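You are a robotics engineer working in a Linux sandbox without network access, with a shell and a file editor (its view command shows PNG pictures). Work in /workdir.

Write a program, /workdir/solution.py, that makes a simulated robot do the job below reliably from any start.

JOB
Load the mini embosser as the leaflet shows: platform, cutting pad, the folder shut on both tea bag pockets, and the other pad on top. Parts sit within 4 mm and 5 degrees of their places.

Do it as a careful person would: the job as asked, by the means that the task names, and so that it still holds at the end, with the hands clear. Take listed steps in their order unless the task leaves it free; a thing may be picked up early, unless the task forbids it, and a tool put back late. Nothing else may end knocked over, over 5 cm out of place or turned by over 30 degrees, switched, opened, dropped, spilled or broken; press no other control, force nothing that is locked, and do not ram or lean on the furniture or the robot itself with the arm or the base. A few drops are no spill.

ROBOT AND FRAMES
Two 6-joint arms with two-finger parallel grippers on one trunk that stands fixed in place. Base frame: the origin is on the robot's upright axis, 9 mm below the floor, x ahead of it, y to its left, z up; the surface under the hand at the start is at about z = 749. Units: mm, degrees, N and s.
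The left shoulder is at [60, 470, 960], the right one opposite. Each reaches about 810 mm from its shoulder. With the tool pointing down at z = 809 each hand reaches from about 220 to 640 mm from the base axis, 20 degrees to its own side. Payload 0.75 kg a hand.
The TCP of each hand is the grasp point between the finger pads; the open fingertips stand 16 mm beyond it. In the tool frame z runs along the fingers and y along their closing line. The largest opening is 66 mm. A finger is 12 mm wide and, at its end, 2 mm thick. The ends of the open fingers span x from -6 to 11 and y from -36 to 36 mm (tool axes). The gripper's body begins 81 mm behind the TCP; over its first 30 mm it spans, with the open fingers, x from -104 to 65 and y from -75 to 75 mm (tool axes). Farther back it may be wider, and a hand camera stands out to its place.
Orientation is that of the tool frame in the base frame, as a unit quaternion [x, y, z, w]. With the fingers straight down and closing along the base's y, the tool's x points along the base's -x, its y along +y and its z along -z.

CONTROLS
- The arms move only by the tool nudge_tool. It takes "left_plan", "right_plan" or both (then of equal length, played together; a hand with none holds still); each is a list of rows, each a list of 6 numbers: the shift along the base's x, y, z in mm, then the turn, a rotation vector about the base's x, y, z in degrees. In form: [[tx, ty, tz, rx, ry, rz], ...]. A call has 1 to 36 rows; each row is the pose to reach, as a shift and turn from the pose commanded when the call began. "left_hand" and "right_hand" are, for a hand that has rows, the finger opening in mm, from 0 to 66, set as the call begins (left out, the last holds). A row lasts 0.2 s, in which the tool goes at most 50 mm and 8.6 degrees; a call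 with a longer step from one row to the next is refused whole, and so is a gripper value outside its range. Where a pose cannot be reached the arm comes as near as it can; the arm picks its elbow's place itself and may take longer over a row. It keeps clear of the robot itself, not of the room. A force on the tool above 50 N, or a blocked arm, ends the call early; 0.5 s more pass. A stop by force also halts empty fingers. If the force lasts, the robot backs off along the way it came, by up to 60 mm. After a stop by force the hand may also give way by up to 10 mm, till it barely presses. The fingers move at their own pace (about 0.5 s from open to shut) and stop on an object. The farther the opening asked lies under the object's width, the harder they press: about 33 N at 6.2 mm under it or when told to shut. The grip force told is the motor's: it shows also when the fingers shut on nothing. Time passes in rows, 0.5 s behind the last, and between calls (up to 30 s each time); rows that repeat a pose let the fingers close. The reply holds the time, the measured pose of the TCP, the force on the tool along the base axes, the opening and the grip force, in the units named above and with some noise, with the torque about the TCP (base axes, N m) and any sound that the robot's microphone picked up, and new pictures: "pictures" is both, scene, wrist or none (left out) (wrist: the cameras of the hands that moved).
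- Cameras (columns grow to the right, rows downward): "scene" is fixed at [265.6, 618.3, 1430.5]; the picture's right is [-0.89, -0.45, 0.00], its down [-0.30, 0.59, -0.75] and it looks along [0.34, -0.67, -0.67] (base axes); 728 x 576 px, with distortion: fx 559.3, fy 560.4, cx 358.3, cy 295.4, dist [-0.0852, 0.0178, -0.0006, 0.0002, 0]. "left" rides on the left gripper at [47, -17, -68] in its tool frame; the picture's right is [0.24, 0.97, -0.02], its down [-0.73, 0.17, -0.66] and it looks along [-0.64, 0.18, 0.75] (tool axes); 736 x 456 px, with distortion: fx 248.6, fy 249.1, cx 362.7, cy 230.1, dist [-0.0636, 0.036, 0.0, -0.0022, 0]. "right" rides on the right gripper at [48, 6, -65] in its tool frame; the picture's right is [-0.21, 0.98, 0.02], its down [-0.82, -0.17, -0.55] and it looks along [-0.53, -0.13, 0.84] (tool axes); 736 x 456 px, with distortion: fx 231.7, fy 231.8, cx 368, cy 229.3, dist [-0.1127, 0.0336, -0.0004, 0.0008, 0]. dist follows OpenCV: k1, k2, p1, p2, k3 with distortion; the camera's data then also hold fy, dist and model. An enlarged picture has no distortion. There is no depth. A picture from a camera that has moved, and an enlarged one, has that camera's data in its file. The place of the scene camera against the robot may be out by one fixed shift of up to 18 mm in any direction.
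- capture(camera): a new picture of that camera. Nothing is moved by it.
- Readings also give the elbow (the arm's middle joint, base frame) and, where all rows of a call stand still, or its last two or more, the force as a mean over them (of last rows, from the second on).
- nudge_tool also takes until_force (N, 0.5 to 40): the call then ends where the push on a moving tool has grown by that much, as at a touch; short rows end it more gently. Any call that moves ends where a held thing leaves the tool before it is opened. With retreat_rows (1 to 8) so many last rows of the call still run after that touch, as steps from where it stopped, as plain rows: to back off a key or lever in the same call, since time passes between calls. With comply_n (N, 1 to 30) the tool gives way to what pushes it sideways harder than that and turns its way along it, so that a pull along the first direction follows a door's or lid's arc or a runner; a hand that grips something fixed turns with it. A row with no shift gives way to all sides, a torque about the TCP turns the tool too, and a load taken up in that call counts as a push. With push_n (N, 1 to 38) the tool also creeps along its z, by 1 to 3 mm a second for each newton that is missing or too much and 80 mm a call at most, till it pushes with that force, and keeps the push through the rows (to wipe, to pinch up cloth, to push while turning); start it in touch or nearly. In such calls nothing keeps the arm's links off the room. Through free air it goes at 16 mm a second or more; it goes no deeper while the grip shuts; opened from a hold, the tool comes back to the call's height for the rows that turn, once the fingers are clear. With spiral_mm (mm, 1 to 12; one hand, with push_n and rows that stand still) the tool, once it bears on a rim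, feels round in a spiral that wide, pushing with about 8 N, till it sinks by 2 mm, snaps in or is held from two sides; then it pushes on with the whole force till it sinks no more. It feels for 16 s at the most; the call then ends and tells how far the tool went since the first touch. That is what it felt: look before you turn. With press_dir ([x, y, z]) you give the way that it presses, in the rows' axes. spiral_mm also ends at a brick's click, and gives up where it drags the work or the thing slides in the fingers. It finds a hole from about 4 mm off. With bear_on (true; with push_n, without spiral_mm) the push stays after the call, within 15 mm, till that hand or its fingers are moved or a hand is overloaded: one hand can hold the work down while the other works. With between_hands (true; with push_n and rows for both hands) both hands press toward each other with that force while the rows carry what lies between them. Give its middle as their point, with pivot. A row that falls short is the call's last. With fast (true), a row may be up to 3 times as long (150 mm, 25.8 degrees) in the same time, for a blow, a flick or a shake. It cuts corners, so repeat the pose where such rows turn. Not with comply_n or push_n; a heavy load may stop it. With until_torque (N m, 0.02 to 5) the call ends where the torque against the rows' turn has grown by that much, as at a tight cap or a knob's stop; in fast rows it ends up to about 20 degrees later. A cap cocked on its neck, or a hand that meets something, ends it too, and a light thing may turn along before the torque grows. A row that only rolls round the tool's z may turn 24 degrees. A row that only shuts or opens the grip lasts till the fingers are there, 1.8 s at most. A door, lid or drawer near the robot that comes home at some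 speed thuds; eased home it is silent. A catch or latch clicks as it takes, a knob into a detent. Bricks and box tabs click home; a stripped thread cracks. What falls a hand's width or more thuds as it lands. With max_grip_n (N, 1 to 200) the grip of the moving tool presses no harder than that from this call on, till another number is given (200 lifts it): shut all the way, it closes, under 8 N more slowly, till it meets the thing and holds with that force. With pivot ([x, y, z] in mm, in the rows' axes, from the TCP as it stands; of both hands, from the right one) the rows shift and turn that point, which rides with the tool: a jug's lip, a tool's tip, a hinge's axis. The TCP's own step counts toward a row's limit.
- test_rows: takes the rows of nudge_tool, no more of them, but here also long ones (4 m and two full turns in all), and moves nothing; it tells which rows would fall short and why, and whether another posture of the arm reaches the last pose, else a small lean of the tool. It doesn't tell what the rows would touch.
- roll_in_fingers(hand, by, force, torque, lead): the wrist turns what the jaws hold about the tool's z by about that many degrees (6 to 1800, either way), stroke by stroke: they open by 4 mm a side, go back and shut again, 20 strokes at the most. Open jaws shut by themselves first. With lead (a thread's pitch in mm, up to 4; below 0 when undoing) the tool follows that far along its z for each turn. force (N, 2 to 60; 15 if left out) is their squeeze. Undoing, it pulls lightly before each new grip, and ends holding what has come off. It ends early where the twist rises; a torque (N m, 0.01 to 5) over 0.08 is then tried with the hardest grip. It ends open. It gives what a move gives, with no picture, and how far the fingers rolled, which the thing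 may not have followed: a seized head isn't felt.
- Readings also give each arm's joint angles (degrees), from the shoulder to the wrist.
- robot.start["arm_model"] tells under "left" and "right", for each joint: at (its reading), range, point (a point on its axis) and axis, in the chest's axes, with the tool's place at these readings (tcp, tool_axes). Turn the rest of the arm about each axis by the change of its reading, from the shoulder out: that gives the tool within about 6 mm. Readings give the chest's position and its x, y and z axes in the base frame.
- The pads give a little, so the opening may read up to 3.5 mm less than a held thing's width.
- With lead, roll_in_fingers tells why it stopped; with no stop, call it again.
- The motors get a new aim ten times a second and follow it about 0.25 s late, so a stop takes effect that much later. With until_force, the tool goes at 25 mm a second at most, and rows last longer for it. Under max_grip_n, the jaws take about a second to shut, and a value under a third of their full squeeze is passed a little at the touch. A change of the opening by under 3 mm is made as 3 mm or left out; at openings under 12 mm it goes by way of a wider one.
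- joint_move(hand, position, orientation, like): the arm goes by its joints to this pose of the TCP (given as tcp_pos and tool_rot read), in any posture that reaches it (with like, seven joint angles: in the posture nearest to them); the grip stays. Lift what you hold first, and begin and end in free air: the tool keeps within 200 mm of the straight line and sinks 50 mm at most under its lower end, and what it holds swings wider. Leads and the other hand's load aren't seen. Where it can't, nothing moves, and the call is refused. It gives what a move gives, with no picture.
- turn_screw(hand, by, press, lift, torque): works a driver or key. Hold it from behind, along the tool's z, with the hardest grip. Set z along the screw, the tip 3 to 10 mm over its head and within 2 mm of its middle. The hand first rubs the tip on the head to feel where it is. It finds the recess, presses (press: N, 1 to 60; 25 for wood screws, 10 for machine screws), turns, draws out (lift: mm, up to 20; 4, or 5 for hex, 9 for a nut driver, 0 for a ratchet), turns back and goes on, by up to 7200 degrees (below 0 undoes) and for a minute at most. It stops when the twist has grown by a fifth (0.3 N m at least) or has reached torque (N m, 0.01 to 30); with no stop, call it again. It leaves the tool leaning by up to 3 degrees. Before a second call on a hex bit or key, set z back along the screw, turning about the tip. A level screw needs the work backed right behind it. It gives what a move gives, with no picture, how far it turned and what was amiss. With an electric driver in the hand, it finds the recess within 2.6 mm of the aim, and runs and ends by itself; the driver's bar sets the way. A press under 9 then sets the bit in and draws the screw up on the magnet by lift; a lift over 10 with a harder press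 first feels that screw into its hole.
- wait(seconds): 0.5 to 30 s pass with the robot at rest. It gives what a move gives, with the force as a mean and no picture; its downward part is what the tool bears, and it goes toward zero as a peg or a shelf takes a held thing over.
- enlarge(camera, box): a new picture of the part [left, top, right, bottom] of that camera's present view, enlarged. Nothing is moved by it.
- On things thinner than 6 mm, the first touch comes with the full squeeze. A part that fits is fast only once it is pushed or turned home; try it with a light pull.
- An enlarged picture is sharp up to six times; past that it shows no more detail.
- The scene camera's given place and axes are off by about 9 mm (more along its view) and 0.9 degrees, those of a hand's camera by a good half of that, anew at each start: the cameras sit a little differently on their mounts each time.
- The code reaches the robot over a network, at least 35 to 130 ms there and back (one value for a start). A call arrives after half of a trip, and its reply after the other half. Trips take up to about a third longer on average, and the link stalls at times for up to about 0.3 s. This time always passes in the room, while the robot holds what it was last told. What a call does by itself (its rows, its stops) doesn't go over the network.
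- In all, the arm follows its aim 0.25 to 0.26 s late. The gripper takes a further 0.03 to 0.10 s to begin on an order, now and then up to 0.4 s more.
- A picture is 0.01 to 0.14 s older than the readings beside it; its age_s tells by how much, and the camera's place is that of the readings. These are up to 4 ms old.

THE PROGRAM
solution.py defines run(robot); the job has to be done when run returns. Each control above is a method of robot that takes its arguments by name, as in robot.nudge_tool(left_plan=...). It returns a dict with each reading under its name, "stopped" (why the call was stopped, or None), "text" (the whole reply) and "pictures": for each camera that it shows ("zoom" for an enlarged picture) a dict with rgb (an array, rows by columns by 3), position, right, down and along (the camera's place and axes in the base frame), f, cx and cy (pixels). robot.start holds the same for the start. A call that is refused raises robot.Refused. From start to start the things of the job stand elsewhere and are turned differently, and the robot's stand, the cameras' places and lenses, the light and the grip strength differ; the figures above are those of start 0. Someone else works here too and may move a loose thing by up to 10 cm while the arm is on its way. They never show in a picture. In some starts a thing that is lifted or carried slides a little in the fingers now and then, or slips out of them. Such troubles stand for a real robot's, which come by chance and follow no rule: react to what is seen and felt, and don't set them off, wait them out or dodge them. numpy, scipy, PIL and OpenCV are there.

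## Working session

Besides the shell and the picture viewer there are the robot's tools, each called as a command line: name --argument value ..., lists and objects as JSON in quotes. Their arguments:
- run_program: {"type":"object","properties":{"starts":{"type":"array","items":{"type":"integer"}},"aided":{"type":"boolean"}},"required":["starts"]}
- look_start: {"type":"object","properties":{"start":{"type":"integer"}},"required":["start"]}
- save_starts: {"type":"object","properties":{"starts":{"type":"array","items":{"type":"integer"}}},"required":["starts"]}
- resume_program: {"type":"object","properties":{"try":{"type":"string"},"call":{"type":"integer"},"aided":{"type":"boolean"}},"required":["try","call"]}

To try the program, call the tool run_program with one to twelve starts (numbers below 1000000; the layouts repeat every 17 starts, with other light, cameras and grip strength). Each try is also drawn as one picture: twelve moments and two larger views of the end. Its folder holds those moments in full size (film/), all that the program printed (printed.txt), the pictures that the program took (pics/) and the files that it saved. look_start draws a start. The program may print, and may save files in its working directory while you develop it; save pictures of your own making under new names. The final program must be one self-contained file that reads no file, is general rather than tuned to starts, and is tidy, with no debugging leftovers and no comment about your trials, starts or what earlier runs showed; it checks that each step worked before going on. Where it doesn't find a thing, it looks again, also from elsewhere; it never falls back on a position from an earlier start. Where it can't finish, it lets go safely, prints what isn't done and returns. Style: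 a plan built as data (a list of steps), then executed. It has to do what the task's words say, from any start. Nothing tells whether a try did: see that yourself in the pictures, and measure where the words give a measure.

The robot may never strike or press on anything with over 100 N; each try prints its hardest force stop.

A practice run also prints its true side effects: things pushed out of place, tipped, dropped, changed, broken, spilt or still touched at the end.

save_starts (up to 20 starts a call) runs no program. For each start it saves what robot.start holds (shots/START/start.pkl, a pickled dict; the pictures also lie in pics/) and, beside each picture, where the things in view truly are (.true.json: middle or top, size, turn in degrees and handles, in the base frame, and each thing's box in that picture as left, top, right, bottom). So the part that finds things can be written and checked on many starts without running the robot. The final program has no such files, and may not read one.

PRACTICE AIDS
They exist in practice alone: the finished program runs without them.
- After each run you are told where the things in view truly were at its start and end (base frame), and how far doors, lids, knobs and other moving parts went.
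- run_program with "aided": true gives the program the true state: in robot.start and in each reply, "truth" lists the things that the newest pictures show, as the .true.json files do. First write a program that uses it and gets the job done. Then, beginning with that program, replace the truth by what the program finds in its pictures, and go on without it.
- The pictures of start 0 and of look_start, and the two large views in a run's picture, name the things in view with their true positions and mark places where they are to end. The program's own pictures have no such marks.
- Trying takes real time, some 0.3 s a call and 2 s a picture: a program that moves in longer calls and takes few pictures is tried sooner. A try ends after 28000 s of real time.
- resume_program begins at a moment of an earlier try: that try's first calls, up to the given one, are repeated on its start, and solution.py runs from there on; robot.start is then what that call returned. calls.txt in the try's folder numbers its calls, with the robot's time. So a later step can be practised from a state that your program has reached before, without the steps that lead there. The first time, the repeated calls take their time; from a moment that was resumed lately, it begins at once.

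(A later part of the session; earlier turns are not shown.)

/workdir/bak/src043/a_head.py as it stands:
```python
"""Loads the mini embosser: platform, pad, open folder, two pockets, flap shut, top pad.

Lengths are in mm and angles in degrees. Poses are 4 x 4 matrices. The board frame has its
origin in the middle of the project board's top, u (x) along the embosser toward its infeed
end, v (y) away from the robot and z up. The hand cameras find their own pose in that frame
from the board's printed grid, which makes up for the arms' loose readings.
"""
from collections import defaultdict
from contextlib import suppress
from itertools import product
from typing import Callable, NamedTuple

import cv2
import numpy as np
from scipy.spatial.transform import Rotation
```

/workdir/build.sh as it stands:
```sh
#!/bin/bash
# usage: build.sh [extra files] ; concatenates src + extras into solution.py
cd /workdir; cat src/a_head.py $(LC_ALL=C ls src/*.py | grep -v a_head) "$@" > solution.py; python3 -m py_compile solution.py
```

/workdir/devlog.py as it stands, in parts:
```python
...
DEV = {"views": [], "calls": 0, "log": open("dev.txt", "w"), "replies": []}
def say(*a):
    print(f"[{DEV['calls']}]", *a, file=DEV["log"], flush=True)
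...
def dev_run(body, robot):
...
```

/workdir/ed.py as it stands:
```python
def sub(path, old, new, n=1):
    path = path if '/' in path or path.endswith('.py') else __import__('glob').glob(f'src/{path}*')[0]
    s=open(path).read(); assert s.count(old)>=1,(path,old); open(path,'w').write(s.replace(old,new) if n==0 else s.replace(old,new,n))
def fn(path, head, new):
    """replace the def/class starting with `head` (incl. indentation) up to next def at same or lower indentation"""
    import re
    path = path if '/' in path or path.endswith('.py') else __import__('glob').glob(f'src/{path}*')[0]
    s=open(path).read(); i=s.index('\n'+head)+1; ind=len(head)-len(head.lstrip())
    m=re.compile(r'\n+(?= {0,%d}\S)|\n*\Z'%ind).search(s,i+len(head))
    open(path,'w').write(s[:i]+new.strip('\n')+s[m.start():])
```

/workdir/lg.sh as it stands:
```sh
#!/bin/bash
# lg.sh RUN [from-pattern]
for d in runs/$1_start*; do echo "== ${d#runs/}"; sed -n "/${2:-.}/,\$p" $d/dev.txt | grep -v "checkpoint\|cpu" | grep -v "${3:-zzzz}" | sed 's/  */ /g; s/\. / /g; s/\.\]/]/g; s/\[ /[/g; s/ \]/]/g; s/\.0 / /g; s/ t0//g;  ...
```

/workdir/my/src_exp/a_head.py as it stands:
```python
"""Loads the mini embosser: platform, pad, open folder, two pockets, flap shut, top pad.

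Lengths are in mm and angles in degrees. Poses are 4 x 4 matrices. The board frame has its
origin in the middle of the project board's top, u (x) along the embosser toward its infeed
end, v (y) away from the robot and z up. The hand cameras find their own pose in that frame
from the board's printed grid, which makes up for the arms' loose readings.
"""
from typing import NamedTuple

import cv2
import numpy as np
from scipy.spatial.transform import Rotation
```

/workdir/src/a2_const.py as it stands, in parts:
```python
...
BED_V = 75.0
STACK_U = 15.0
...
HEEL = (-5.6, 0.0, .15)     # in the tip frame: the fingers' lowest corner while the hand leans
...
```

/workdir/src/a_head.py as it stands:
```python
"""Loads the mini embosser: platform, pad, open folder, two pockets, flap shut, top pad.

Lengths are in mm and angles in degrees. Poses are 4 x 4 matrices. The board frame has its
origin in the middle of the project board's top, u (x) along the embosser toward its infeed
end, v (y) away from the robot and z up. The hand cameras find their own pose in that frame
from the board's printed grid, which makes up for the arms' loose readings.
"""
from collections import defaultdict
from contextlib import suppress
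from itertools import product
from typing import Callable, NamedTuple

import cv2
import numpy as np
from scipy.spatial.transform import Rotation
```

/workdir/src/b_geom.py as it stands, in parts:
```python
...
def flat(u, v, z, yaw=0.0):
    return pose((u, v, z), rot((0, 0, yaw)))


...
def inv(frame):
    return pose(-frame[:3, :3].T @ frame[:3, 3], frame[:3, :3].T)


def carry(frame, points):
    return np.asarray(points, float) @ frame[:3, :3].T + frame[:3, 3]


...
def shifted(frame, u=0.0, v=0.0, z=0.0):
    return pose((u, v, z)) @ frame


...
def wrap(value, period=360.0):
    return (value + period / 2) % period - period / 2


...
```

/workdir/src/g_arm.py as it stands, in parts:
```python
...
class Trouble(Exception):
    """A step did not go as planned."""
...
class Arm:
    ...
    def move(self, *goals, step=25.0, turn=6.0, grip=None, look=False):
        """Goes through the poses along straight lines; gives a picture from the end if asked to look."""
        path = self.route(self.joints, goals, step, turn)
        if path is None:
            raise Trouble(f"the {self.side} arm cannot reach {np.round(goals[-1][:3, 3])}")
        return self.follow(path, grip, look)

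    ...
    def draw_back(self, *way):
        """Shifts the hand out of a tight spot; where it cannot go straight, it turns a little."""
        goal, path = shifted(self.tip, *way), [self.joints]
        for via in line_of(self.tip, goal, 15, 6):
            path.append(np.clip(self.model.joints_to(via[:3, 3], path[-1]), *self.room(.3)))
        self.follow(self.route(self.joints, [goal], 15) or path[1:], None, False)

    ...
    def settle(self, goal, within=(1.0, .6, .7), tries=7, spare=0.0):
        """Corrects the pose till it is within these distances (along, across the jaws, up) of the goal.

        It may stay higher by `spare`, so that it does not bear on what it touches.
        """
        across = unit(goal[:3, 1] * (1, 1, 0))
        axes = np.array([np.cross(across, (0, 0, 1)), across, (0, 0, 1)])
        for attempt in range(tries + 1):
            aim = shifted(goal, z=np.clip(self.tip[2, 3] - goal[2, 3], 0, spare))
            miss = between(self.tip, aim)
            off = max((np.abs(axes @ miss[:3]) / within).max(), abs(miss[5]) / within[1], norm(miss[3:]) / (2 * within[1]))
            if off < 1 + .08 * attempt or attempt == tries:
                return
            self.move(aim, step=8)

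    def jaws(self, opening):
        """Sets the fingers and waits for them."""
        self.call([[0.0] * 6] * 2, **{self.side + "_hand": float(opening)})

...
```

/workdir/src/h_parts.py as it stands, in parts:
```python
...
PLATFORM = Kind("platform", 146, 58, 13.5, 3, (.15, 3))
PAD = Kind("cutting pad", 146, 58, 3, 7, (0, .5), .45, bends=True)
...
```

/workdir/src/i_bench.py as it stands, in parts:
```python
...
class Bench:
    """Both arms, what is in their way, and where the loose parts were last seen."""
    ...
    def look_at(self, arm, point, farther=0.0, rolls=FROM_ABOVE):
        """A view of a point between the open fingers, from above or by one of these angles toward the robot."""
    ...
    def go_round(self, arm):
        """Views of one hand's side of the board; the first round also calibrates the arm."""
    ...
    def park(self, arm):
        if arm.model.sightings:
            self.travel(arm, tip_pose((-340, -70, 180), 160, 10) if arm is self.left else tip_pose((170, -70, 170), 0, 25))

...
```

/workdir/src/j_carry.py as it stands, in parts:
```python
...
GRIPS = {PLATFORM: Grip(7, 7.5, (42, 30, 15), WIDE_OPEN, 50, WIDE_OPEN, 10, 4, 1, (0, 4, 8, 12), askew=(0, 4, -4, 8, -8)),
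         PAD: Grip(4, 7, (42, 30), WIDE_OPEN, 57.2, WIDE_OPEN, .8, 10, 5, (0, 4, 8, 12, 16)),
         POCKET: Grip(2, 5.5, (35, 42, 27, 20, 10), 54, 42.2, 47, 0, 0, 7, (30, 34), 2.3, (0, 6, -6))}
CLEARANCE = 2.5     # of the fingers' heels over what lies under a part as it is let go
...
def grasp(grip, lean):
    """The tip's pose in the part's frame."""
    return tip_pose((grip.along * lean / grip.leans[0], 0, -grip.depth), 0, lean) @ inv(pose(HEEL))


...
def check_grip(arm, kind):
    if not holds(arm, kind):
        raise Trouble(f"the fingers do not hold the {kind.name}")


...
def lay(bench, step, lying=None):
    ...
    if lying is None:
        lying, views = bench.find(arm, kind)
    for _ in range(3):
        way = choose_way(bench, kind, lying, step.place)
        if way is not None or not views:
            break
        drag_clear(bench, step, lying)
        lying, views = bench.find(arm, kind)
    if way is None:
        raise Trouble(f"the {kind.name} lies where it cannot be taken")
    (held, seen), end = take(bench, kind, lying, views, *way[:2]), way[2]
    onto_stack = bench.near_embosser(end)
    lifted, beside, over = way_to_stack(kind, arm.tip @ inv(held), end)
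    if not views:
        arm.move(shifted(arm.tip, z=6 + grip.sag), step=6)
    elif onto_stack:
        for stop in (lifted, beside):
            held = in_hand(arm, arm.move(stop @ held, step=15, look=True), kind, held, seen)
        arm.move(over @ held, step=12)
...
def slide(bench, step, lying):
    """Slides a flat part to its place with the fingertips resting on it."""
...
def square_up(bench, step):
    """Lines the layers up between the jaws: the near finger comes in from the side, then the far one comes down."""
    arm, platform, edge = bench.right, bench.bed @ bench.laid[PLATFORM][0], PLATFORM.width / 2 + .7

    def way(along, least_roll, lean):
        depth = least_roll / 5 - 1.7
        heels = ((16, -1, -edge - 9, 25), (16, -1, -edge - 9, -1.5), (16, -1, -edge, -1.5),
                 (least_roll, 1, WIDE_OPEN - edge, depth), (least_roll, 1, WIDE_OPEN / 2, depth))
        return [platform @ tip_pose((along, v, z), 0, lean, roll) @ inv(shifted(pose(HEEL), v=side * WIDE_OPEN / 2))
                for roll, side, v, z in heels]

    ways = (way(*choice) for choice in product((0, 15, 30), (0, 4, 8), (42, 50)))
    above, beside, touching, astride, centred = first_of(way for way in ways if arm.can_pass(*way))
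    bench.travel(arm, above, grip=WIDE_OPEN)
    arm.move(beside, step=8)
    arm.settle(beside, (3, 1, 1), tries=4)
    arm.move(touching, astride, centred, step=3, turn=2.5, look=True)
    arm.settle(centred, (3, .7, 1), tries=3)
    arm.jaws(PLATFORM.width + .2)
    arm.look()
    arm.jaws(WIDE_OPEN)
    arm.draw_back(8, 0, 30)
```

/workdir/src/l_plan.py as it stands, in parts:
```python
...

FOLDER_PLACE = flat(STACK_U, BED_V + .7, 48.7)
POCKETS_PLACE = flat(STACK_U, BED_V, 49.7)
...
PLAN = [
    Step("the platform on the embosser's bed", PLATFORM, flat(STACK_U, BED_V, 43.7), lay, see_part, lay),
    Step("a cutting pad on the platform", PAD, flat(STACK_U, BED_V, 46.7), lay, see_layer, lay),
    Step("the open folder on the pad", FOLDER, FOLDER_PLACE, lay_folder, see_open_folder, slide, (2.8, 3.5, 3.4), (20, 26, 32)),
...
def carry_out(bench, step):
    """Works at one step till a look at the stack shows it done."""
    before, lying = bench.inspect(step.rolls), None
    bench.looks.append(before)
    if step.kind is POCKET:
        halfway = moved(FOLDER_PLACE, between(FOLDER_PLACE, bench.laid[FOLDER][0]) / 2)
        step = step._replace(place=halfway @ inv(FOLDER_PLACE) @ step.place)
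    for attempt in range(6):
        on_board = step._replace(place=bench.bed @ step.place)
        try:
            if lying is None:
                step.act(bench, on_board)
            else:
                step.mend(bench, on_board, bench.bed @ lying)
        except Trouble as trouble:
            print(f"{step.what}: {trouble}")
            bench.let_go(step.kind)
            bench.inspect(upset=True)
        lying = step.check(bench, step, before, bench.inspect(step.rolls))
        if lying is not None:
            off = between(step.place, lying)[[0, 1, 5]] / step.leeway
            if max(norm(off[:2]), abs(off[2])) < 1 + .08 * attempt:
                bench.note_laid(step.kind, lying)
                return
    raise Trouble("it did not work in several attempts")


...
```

```bash
cd /workdir && python3 - <<'E'
from ed import *
sub('j_','(30, 34), 2.3, (0, 6, -6))','(30, 34), 1.4, (0, 6, -6))')
sub('j_','''    if way is None:
        raise Trouble(f"the {kind.name} lies where it cannot be taken")
''','''    if way is None and views:
        raise Trouble(f"the {kind.name} lies where it cannot be taken")
    if way is None:
        return slide(bench, step, lying)
''')
sub('j_','bench.bed @ bench.laid[PLATFORM][0], PLATFORM','bench.bed @ PLATFORM_PLACE, PLATFORM')
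sub('l_','PLATFORM, flat(STACK_U, BED_V, 43.7), lay','PLATFORM, PLATFORM_PLACE, lay')
sub('l_','FOLDER_PLACE = flat','PLATFORM_PLACE = flat(STACK_U, BED_V, 43.7)\nFOLDER_PLACE = flat')
sub('l_','46.7), lay, see_layer, lay),','46.7), lay, see_layer, lay, (2.5, 3.5, 3.4)),')
sub('l_','for attempt in range(6):','for attempt in range(8):');sub('l_','1 + .08 * attempt','1 + .05 * attempt')
E
cat > x2.py <<'E'

def experiment(robot):
    bench = Bench(robot); arm = bench.right
    bench.go_round(arm); bench.park(arm)
    b = [t for t in robot.start['truth'] if 'board' in t['name']][0]; B = inv(flat(*b['centre'], b['yaw']))
    home = flat(220, 3, 13)
    def pad():
        t = max([t for t in DEV['last']['truth'] if 'pad' in t['name']], key=lambda t: carry(B, t['centre'])[1])
        return flat(*(carry(B, t['centre']) + (0, 0, 1.5)), wrap(t['yaw'] - b['yaw'], 180)), t['tilt']
    for i in range(18):
        shut, depth, along = ((57.2, 7, 4), (56.2, 7, 4), (57.2, 10, 4))[i % 3]
        bench.look_at(arm, home[:3, 3]); lying, tilt = pad()
        held = grasp(GRIPS[PAD]._replace(depth=depth, along=along), 42); g = lying @ held
        g = shifted(g, z=max(0, -carry(g, HEEL)[2])); log = []
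        def note(): log.append('%.1f/%.1f/%.0f' % (arm.opening, arm.squeeze, pad()[0][2, 3] - carry(arm.tip, HEEL)[2]))
        try:
            arm.move(shifted(g, z=14)); arm.settle(shifted(g, z=14), (2, 1, 2), tries=2); arm.move(g, step=5); arm.settle(g, (2, 1, .7), tries=3)
            arm.jaws(shut); note()
            arm.move(shifted(g, z=30), step=15); note()
            check_grip(arm, PAD)
            arm.move(flat(40, -30, 70) @ held, step=15); note()
            check_grip(arm, PAD)
            arm.move(shifted(home, z=30) @ held, shifted(home, z=3) @ held, step=15); note()
        except Trouble as t: log.append('FAIL')
        say(shut, depth, 't%d' % tilt, *log)
        arm.jaws(66); arm.draw_back(0, 0, 30)
def run(robot):
    DEV['start'] = robot.start; dev_run(experiment, robot)
E
./build.sh devlog.py devrun.py x2.py
```

```text
(no output)
```

run_program --starts '[10,21]' --aided true

```text
start 10: the program ran to its end; ended at 377 s after 182 calls; force stops 0; side effects: none; picture: runs/049_start10/film.png
truly, at the start (base frame, mm): mini platform middle [619.0, -230.0, 758.0], turned 84.0 degrees; mini cutting pad middle [526.0, -232.0, 763.0], turned -86.0 degrees; mini embossing folder middle [374.0, 210.0, 765.0], turned 86.0 degrees; small tea bag pocket middle [389.0, 52.0, 762.0], turned -80.0 degrees; small tea bag pocket middle [398.0, -62.0, 762.0], turned -88.0 degrees; mini cutting pad middle [423.0, -241.0, 763.0], turned -84.0 degrees; mini folder flap middle [317.0, 215.0, 765.0], turned to 180.0 degrees (shut 0.0, open 180.0); mini crank middle [551.0, 83.0, 818.0], turned to -0.0 degrees (shut 0.0, open 360.0); mini embosser middle [574.0, 55.0, 800.0], turned -85.0 degrees; mini roller middle [572.0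, 78.0, 771.0], turned to -0.0 degrees (shut 0.0, open 360.0); grey project board middle [505.0, -13.0, 751.0], turned -85.0 degrees
truly, at the end (base frame, mm): mini platform middle [610.0, -233.0, 758.0], turned 83.0 degrees; mini cutting pad middle [525.0, -231.0, 763.0], turned -85.0 degrees; mini embossing folder middle [372.0, 211.0, 765.0], turned 85.0 degrees; small tea bag pocket middle [389.0, 54.0, 762.0], turned -79.0 degrees; small tea bag pocket middle [390.0, -48.0, 762.0], turned -79.0 degrees; mini cutting pad middle [415.0, -241.0, 763.0], turned -85.0 degrees; grey project board middle [499.0, -15.0, 751.0], turned -86.0 degrees; mini folder flap middle [315.0, 216.0, 765.0], turned to 180.0 degrees (shut 0.0, open 180.0); mini embosser middle [570.0, 53.0, 800.0], turned -86.0 degrees; mini roller middle [568.0, 75.0, 771.0], turned to -0.2 degrees (shut 0.0, open 360.0); mini crank middle [547.0, 80.0, 818.0], turned to -0.2 degrees (shut 0.0, open 360.0)
truly, parts that move: mini folder flap turns from 0 (shut) to 180 (open) degrees: 180 at the start, 180 to 180 on the way, 180 at the end; mini crank turns from 0 (shut) to 360 (open) degrees: -0 at the start, -0.2 to -0 on the way, -0.2 at the end; mini roller turns from 0 (shut) to 360 (open) degrees: -0 at the start, -0.2 to -0 on the way, -0.2 at the end

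start 21: the program ran to its end; ended at 364 s after 181 calls; force stops 0; side effects: none; picture: runs/049_start21/film.png
truly, at the start (base frame, mm): mini platform middle [594.0, -383.0, 761.0], turned -80.0 degrees; mini cutting pad middle [471.0, -317.0, 766.0], turned -90.0 degrees; mini embossing folder middle [346.0, 137.0, 767.0], turned 103.0 degrees; small tea bag pocket middle [352.0, -24.0, 765.0], turned -84.0 degrees; small tea bag pocket middle [354.0, -139.0, 765.0], turned -92.0 degrees; mini cutting pad middle [368.0, -319.0, 766.0], turned -88.0 degrees; mini folder flap middle [291.0, 124.0, 767.0], turned to 180.0 degrees (shut 0.0, open 180.0); mini crank middle [515.0, -4.0, 820.0], turned to -0.0 degrees (shut 0.0, open 360.0); mini embosser middle [537.0, -33.0, 803.0], turned -89.0 degrees; mini roller middle [536.0, -10.0, 773.0], turned to -0.0 degrees (shut 0.0, open 360.0); grey project board middle [463.0, -97.0, 754.0], turned -89.0 degrees
truly, at the end (base frame, mm): mini platform middle [594.0, -383.0, 761.0], turned -80.0 degrees; mini cutting pad middle [470.0, -318.0, 765.0], turned -89.0 degrees; mini embossing folder middle [346.0, 137.0, 767.0], turned 103.0 degrees; small tea bag pocket middle [353.0, -7.0, 765.0], turned -94.0 degrees; small tea bag pocket middle [354.0, -139.0, 765.0], turned -92.0 degrees; mini cutting pad middle [368.0, -319.0, 766.0], turned -88.0 degrees; grey project board middle [463.0, -97.0, 754.0], turned -89.0 degrees; mini folder flap middle [291.0, 124.0, 767.0], turned to 180.0 degrees (shut 0.0, open 180.0); mini embosser middle [537.0, -33.0, 803.0], turned -89.0 degrees; mini roller middle [536.0, -10.0, 773.0], turned to -0.2 degrees (shut 0.0, open 360.0); mini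 crank middle [515.0, -4.0, 820.0], turned to -0.2 degrees (shut 0.0, open 360.0); leaflet middle [769.0, -89.0, 875.0], turned -96.0 degrees
truly, parts that move: mini folder flap turns from 0 (shut) to 180 (open) degrees: 180 at the start, 180 to 180 on the way, 180 at the end; mini crank turns from 0 (shut) to 360 (open) degrees: -0 at the start, -0.2 to -0 on the way, -0.2 at the end; mini roller turns from 0 (shut) to 360 (open) degrees: -0 at the start, -0.2 to -0 on the way, -0.2 at the end
```

```bash
cd /workdir && ./lg.sh 049
```

```text
== 049_start10
[19] 57.2 7 58.0/2.2/8 58.0/2.2/3 58.0/2.0/3 58.0/2.0/5
[26] !! stopped in row 7 (right hand): the held thing left the tool; the commanded pose is now the measured one []
[26] 56.2 7 57.4/3.5/9 FAIL
[36] 57.2 10 58.0/2.1/10 58.0/2.4/6 58.0/2.9/5 58.0/2.1/8
[47] 57.2 7 58.0/1.7/7 58.0/2.3/3 58.0/1.7/3 58.0/2.2/5
[55] !! stopped in row 2 (right hand): the held thing left the tool; the commanded pose is now the measured one []
[56] 56.2 7 56.0/0.0/5 56.0/0.1/-18 FAIL
[65] 57.2 10 58.0/2.1/9 58.0/2.5/5 58.0/2.4/4 58.0/1.9/8
[73] 57.2 7 58.0/2.0/7 56.8/0.0/-24 FAIL
[82] 56.2 7 57.4/3.3/8 57.4/2.9/7 57.7/3.2/2 57.1/2.5/7
[91] 57.2 10 t1 58.0/1.7/10 58.0/1.9/5 58.0/1.5/4 58.0/2.0/9
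[101] 57.2 7 58.0/2.2/8 58.0/1.4/4 58.0/2.9/3 58.0/2.1/7
[111] 56.2 7 56.0/0.1/6 56.0/0.1/-22 FAIL
[120] 57.2 10 58.0/2.2/10 58.0/1.9/6 58.0/2.0/4 58.0/1.6/9
[131] 57.2 7 58.0/1.9/8 58.0/1.9/3 58.0/2.0/3 58.0/2.0/5
[141] 56.2 7 57.4/3.8/8 57.1/3.2/8 57.4/2.6/8 57.4/2.7/8
[149] 57.2 10 58.0/1.8/10 58.0/2.1/5 57.1/0.0/-52 FAIL
[160] 57.2 7 t3 58.5/3.1/7 58.0/1.9/-1 57.1/0.1/-52 FAIL
[170] 56.2 7 t4 56.0/0.1/5 56.0/0.0/-21 FAIL
[180] 57.2 10 t4 58.0/1.8/10 58.0/1.5/1 58.0/1.7/1 57.7/1.1/9
== 049_start21
[20] 57.2 7 58.0/3.1/5 58.0/2.7/2 58.0/3.0/-1 58.0/3.0/3
[30] 56.2 7 56.8/2.2/10 56.8/2.7/9 56.8/2.6/10 56.8/2.2/9
[39] 57.2 10 55.6/2.2/12 55.6/1.7/11 55.6/2.4/10 55.6/2.3/10
[46] 57.2 7 58.1/0.5/6 58.0/0.0/-22 FAIL
[53] !! stopped in row 2 (right hand): the held thing left the tool; the commanded pose is now the measured one []
[54] 56.2 7 56.1/0.7/6 55.9/0.1/-20 FAIL
[65] 57.2 10 57.6/2.3/10 58.0/3.4/6 58.0/2.5/7 58.0/2.7/9
[73] !! stopped in row 16 (right hand): the held thing left the tool; the commanded pose is now the measured one []
[73] 57.2 7 57.6/2.9/5 58.0/3.2/2 FAIL
[80] !! stopped in row 5 (right hand): the held thing left the tool; the commanded pose is now the measured one []
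[80] 56.2 7 56.6/2.6/6 FAIL
[92] 57.2 10 58.0/2.6/4 58.0/2.7/1 58.0/2.8/1 57.5/1.5/6
[99] 57.2 7 58.0/0.3/6 58.0/0.1/-22 FAIL
[109] !! stopped in row 2 (right hand): the held thing left the tool; the commanded pose is now the measured one []
[110] 56.2 7 56.1/0.3/5 55.9/0.0/-22 FAIL
[122] 57.2 10 57.8/2.0/9 58.0/3.0/6 58.0/2.6/6 58.0/2.7/8
[131] 57.2 7 57.8/2.8/6 58.0/3.3/2 58.0/3.1/3 58.0/3.3/5
[143] 56.2 7 56.6/2.2/7 56.8/2.7/6 56.8/2.5/6 56.6/2.0/7
[151] 57.2 10 58.3/0.0/10 58.5/0.0/-19 FAIL
[163] 57.2 7 57.8/3.0/5 58.0/2.7/2 58.0/2.7/1 57.8/2.6/5
[170] 56.2 7 55.9/0.1/5 55.8/0.2/-24 FAIL
[179] 57.2 10 57.6/3.4/9 58.0/2.9/6 58.0/3.4/5 58.0/3.1/10
```

```bash
cd /workdir && ls && wc -l src/* && cat build.sh
```

```text
__pycache__
bak
base0.py
brief.sh
build.sh
dev.py
devlog.py
devrun.py
ed.py
exp1.py
exp10.py
exp11.py
exp12.py
exp13.py
exp2.py
exp3.py
exp4.py
exp5.py
exp6.py
exp7.py
exp8.py
exp9.py
expcommon.py
fin.py
fork.py
lg.sh
lq.sh
mont.py
my
pics
runs
sh2.py
shots
show.py
solution.py
src
start0
t.py
t1.py
t2.py
t_b2.py
t_bed.py
t_cover.py
t_drop.py
t_folder.py
t_h2.py
t_h3.py
t_hand.py
t_layer.py
t_r2.py
t_reach.py
t_route.py
t_search.py
t_stack.py
tc.py
tj.py
tr.py
tt.py
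x.py
x1.py
x2.py
   32 src/a2_const.py
   16 src/a_head.py
  100 src/b_geom.py
   74 src/c_view.py
   67 src/d2_edges.py
  196 src/d_grid.py
   54 src/e_kin.py
  111 src/f_calib.py
  261 src/g_arm.py
  303 src/h_parts.py
  187 src/i_bench.py
  242 src/j_carry.py
  153 src/k_folder.py
  110 src/l_plan.py
 1906 total
#!/bin/bash
# usage: build.sh [extra files] ; concatenates src + extras into solution.py
cd /workdir; cat src/a_head.py $(LC_ALL=C ls src/*.py | grep -v a_head) "$@" > solution.py; python3 -m py_compile solution.py
```

```bash
cd /workdir && cat src/j_carry.py
```

```text
# ---------------------------------------------------------------- laying a part that is held by its edges

class Grip(NamedTuple):
    """How the right hand takes a part by its long edges and lets it go again."""
    along: float        # from the part's middle toward the wrist
    depth: float        # of the fingers' heels under its top
    leans: tuple
    before: float       # the openings to come with, to hold with and to let go with
    shut: float
    after: float
    force: float        # the least squeeze that shows it held
    sag: float          # of its ends, when it hangs in the fingers
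    drop: float         # how high it is let go at the least
    rolls: tuple        # how far it may be tipped toward the robot then
    throw: float = 0.0      # how far it glides on as it falls flat
    askew: tuple = (0,)     # how far the hand may be tipped against it when taking it


GRIPS = {PLATFORM: Grip(7, 7.5, (42, 30, 15), WIDE_OPEN, 50, WIDE_OPEN, 10, 4, 1, (0, 4, 8, 12), askew=(0, 4, -4, 8, -8)),
         PAD: Grip(4, 7, (42, 30), WIDE_OPEN, 57.2, WIDE_OPEN, .8, 10, 5, (0, 4, 8, 12, 16)),
         POCKET: Grip(2, 5.5, (35, 42, 27, 20, 10), 54, 42.2, 47, 0, 0, 7, (30, 34), 1.4, (0, 6, -6))}
CLEARANCE = 2.5     # of the fingers' heels over what lies under a part as it is let go
PRESS = 3.0         # how far under a surface the fingers aim to rest on it
SQUASH = 4.5        # the most that the jaws read under the width of a part that they hold


def grasp(grip, lean):
    """The tip's pose in the part's frame."""
    return tip_pose((grip.along * lean / grip.leans[0], 0, -grip.depth), 0, lean) @ inv(pose(HEEL))


def tipped(kind, frame, roll):
    """A part's pose tipped up about its near edge."""
    return frame @ pose((0, -kind.width / 2, 0), rot((roll, 0, 0))) @ pose((0, kind.width / 2, 0))


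def overlap(kind, frame, other_kind, other, margin):
    points = carry(inv(other) @ frame, lattice(kind.length / 2, kind.width / 2, 2))[..., :2]
    return bool((np.abs(points) < (other_kind.length / 2 + margin, other_kind.width / 2 + margin)).all(-1).any())


def way_to_stack(kind, lying, end):
    """A part's poses from the board: lifted, level beside the embosser, and over its end."""
    grip = GRIPS[kind]
    aside = (165, 0) if lying[0, 3] > 150 and lying[1, 3] > 20 else (25, -105)
    height = grip.drop + grip.sag + 8
    return shifted(lying, z=20 + grip.sag), shifted(levelled(end), *aside, height), shifted(end, 8, z=height)


def choose_way(bench, kind, lying, place):
    """The grasp, the tip's pose for it and where the part is let go.

    If no grasp serves at both ends, that is a free spot on the board where it can be taken anew.
    None if it cannot be taken at all.
    """
    arm, grip = bench.right, GRIPS[kind]

    def fits(tip, rise):
        return bench.fits(arm, tip) and arm.posture(shifted(tip, z=rise)) is not None

    def is_free(spot):
        others = [(other, frame) for other, frames in bench.loose.items() for frame in frames
                  if other is not kind or norm(between(frame, lying)[:2]) > 30]
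        return not any(overlap(kind, spot, other, frame, 10) for other, frame in others + bench.stands if frame is not spot)

    direct = [(lean, tipped(kind, shifted(place, v=-grip.throw), roll)) for roll, lean in product(grip.rolls, grip.leans)]
    spots = [frame for other, frame in bench.stands if other is kind]
    spots += [flat(u, v, kind.thickness) for u, v in ((255, 80), (55, -25), (-120, -55), (135, -70), (255, 120))]
    by_a_spot = [(lean, spot) for spot in spots if is_free(spot) for lean in (0, -12)]
    for askew, (lean, end) in [*product(grip.askew, direct), *product(grip.askew, by_a_spot)]:
        held = grasp(grip, lean)
        first = lying @ pose(held[:3, 3], rot((askew, 0, 0)) @ held[:3, :3])
        if bench.grazes_embosser(first, grip.before):
            continue
        if (lean <= 0 or abs(yaw_of(lying)) < 100) and fits(first, 35) and fits(end @ held, grip.drop + 10):
            if lean <= 0 or arm.can_pass(first, *(stop @ held for stop in way_to_stack(kind, lying, end))):
                return held, first, end
    return None


def seen_again(views, kind, frame):
    """A part's pose bettered by these views, the last of which has to show it still there."""
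    loose = 3 * (tilt_of(frame) > 4)
    by_all, agreement = fit_part(views, kind, frame, (1.5, 1.5, 2.5, loose, loose, 1.5, 1), (12, 7, 4, 3))
    for guess in (by_all, frame) if agreement > .6 else (frame,):
        now, score = fit_part(views[-1:], kind, guess, (3, 3, .7, 0, 0, 3, 1), edges=2)
        if score > .5 and guess is by_all and norm(between(guess, now)) < 1.5:
            return by_all
    if score < .5:
        raise Trouble(f"the {kind.name} is no longer where it was")
    del views[:-1]
    return now


def holds(arm, kind):
    return kind.width - SQUASH < arm.opening < kind.width + 2 and abs(arm.squeeze) >= GRIPS[kind].force


def check_grip(arm, kind):
    if not holds(arm, kind):
        raise Trouble(f"the fingers do not hold the {kind.name}")


def take(bench, kind, lying, views, held, first):
    """Grips a part, looking at it again on the way down; gives the grasp as it came out, the last view and the part in it."""
    arm, grip = bench.right, GRIPS[kind]
    aim = inv(lying) @ first
    bench.travel(arm, shifted(first, z=35), grip=grip.before)
    for height in (grip.depth + 16, grip.depth + 5):
        arm.move(shifted(lying @ aim, z=height), step=10)
        if height < grip.depth + 10:
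            arm.settle(shifted(lying @ aim, z=height), (2, 1, 2))
        view = arm.look()
        if views:
            views.append(view)
            lying = seen_again(views, kind, lying)
    goal = lying @ aim
    floor = bench.floor_under(kind, lying, goal)
    goal = shifted(goal, z=max(0, floor - carry(goal, HEEL)[2]))
    arm.move(goal, step=5)
    for firmer, overrun in ((0, 1.2), (0, 1.2), (0, 3), (1, 3), (1, 3)):
        arm.settle(goal, (2, 1, .7), tries=4)
        arm.jaws(grip.shut - firmer)
        if holds(arm, kind) and arm.opening > grip.shut - overrun:
            break
        arm.jaws(grip.before)
    if arm.opening < grip.shut - .7:
        arm.jaws(arm.opening)       # else the jaws would open again by their least step
    check_grip(arm, kind)
    bench.holder = arm, shifted(arm.tip, z=grip.depth + 1), kind.width - SQUASH
    return shifted(held, *between(aim, inv(lying) @ arm.tip)[:3] * (1, 0, 1)), (view, lying)


def in_hand(arm, view, kind, held, seen):
    """The grasp as the view shows it, after any slide in the fingers."""
    check_grip(arm, kind)
    slid = slid_by(kind, *seen, view, view.tip @ inv(held)) if kind.opacity == 1 else 0.0
    if slid is None and kind is POCKET:
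        raise Trouble("the pocket is not in the hand")
    return shifted(held, -(slid or 0.0))


def lay(bench, step, lying=None):
    """Brings a part to its place, from the board or from where it lies amiss on the stack."""
    arm, kind, grip, views = bench.right, step.kind, GRIPS[step.kind], []
    if lying is None:
        lying, views = bench.find(arm, kind)
    for _ in range(3):
        way = choose_way(bench, kind, lying, step.place)
        if way is not None or not views:
            break
        drag_clear(bench, step, lying)
        lying, views = bench.find(arm, kind)
    if way is None and views:
        raise Trouble(f"the {kind.name} lies where it cannot be taken")
    if way is None:
        return slide(bench, step, lying)
    (held, seen), end = take(bench, kind, lying, views, *way[:2]), way[2]
    onto_stack = bench.near_embosser(end)
    lifted, beside, over = way_to_stack(kind, arm.tip @ inv(held), end)
    if not views:
        arm.move(shifted(arm.tip, z=6 + grip.sag), step=6)
    elif onto_stack:
        for stop in (lifted, beside):
            held = in_hand(arm, arm.move(stop @ held, step=15, look=True), kind, held, seen)
        arm.move(over @ held, step=12)
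    else:
        height = bench.highest(lying, end, kind.length / 2 + 20) + kind.thickness + grip.sag + 8
        held = in_hand(arm, arm.move(shifted(arm.tip, z=height - lying[2, 3]), step=15, look=True), kind, held, seen)
        arm.swing(shifted(end @ held, z=height - end[2, 3]))
    goal = shifted(end @ held, z=max(grip.drop, CLEARANCE - carry(held, HEEL)[2] - kind.thickness))
    arm.move(shifted(goal, z=7), step=10)
    arm.settle(shifted(goal, z=7), (2, .8, 2), tries=4)
    slid = between(held, in_hand(arm, arm.look(), kind, held, seen))
    goal = moved(goal, slid * (norm(slid) > 1))
    arm.move(goal, step=5)
    arm.settle(goal, tries=4, spare=1)
    arm.jaws(grip.after)
    bench.holder = None
    arm.draw_back(8, -tilt_of(end) / 2, 25)
    if not onto_stack:
        bench.loose[kind][0] = end
        lay(bench, step)


def slide(bench, step, lying):
    """Slides a flat part to its place with the fingertips resting on it."""
    arm, place = bench.right, step.place
    holds = (tip_pose((0, 0, 0), yaw - yaw_of(place) + yaw_of(inv(lying) @ place) / 2, lean) @ inv(pose(HEEL))
             for yaw, lean in product((-45, -30, -60), (30, 42)))
    hold = first_of(hold for hold in holds if all(bench.fits(arm, end @ hold) for end in (lying, place)))
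    bench.travel(arm, shifted(lying @ hold, 8, -8, 25), grip=12)
    arm.move(shifted(lying @ hold, z=5), step=8)
    arm.settle(shifted(lying @ hold, z=5), (3, 3, 1.2))
    for deeper in (0, 1.5, 3):
        arm.press(shifted(lying @ hold, z=-PRESS - deeper))
        if carry(arm.tip, HEEL)[2] < lying[2, 3] + .6:
            break
    goal = aim = shifted(place @ inv(lying) @ arm.tip, z=-PRESS - deeper)
    for _ in range(3):
        arm.press(aim)
        miss = between(arm.tip, goal)[:2]
        if norm(miss) < 1:
            break
        aim = shifted(aim, *.8 * miss)
    arm.move(shifted(arm.tip, z=6), shifted(arm.tip, 8, -8, 25), step=6)


def drag_clear(bench, step, lying):
    """Slides a part that cannot be taken away from the embosser, or else toward the hand's side of the board."""
    spot = lying[:2, 3]
    away = spot - (np.clip(spot[0], *BED_ENDS), BED_V)
    if norm(away) > 130 or spot[1] > BED_V:
        away = np.subtract((220, 60) if spot[1] > BED_V else (120, -50), spot)
    goal = shifted(levelled(lying, step.kind.thickness if tilt_of(lying) > 6 else None), *35 * unit(away))
    slide(bench, step._replace(place=goal), levelled(lying))
    bench.loose[step.kind][0] = goal


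def square_up(bench, step):
    """Lines the layers up between the jaws: the near finger comes in from the side, then the far one comes down."""
    arm, platform, edge = bench.right, bench.bed @ PLATFORM_PLACE, PLATFORM.width / 2 + .7

    def way(along, least_roll, lean):
        depth = least_roll / 5 - 1.7
        heels = ((16, -1, -edge - 9, 25), (16, -1, -edge - 9, -1.5), (16, -1, -edge, -1.5),
                 (least_roll, 1, WIDE_OPEN - edge, depth), (least_roll, 1, WIDE_OPEN / 2, depth))
        return [platform @ tip_pose((along, v, z), 0, lean, roll) @ inv(shifted(pose(HEEL), v=side * WIDE_OPEN / 2))
                for roll, side, v, z in heels]

    ways = (way(*choice) for choice in product((0, 15, 30), (0, 4, 8), (42, 50)))
    above, beside, touching, astride, centred = first_of(way for way in ways if arm.can_pass(*way))
    bench.travel(arm, above, grip=WIDE_OPEN)
    arm.move(beside, step=8)
    arm.settle(beside, (3, 1, 1), tries=4)
    arm.move(touching, astride, centred, step=3, turn=2.5, look=True)
    arm.settle(centred, (3, .7, 1), tries=3)
    arm.jaws(PLATFORM.width + .2)
    arm.look()
    arm.jaws(WIDE_OPEN)
    arm.draw_back(8, 0, 30)
```

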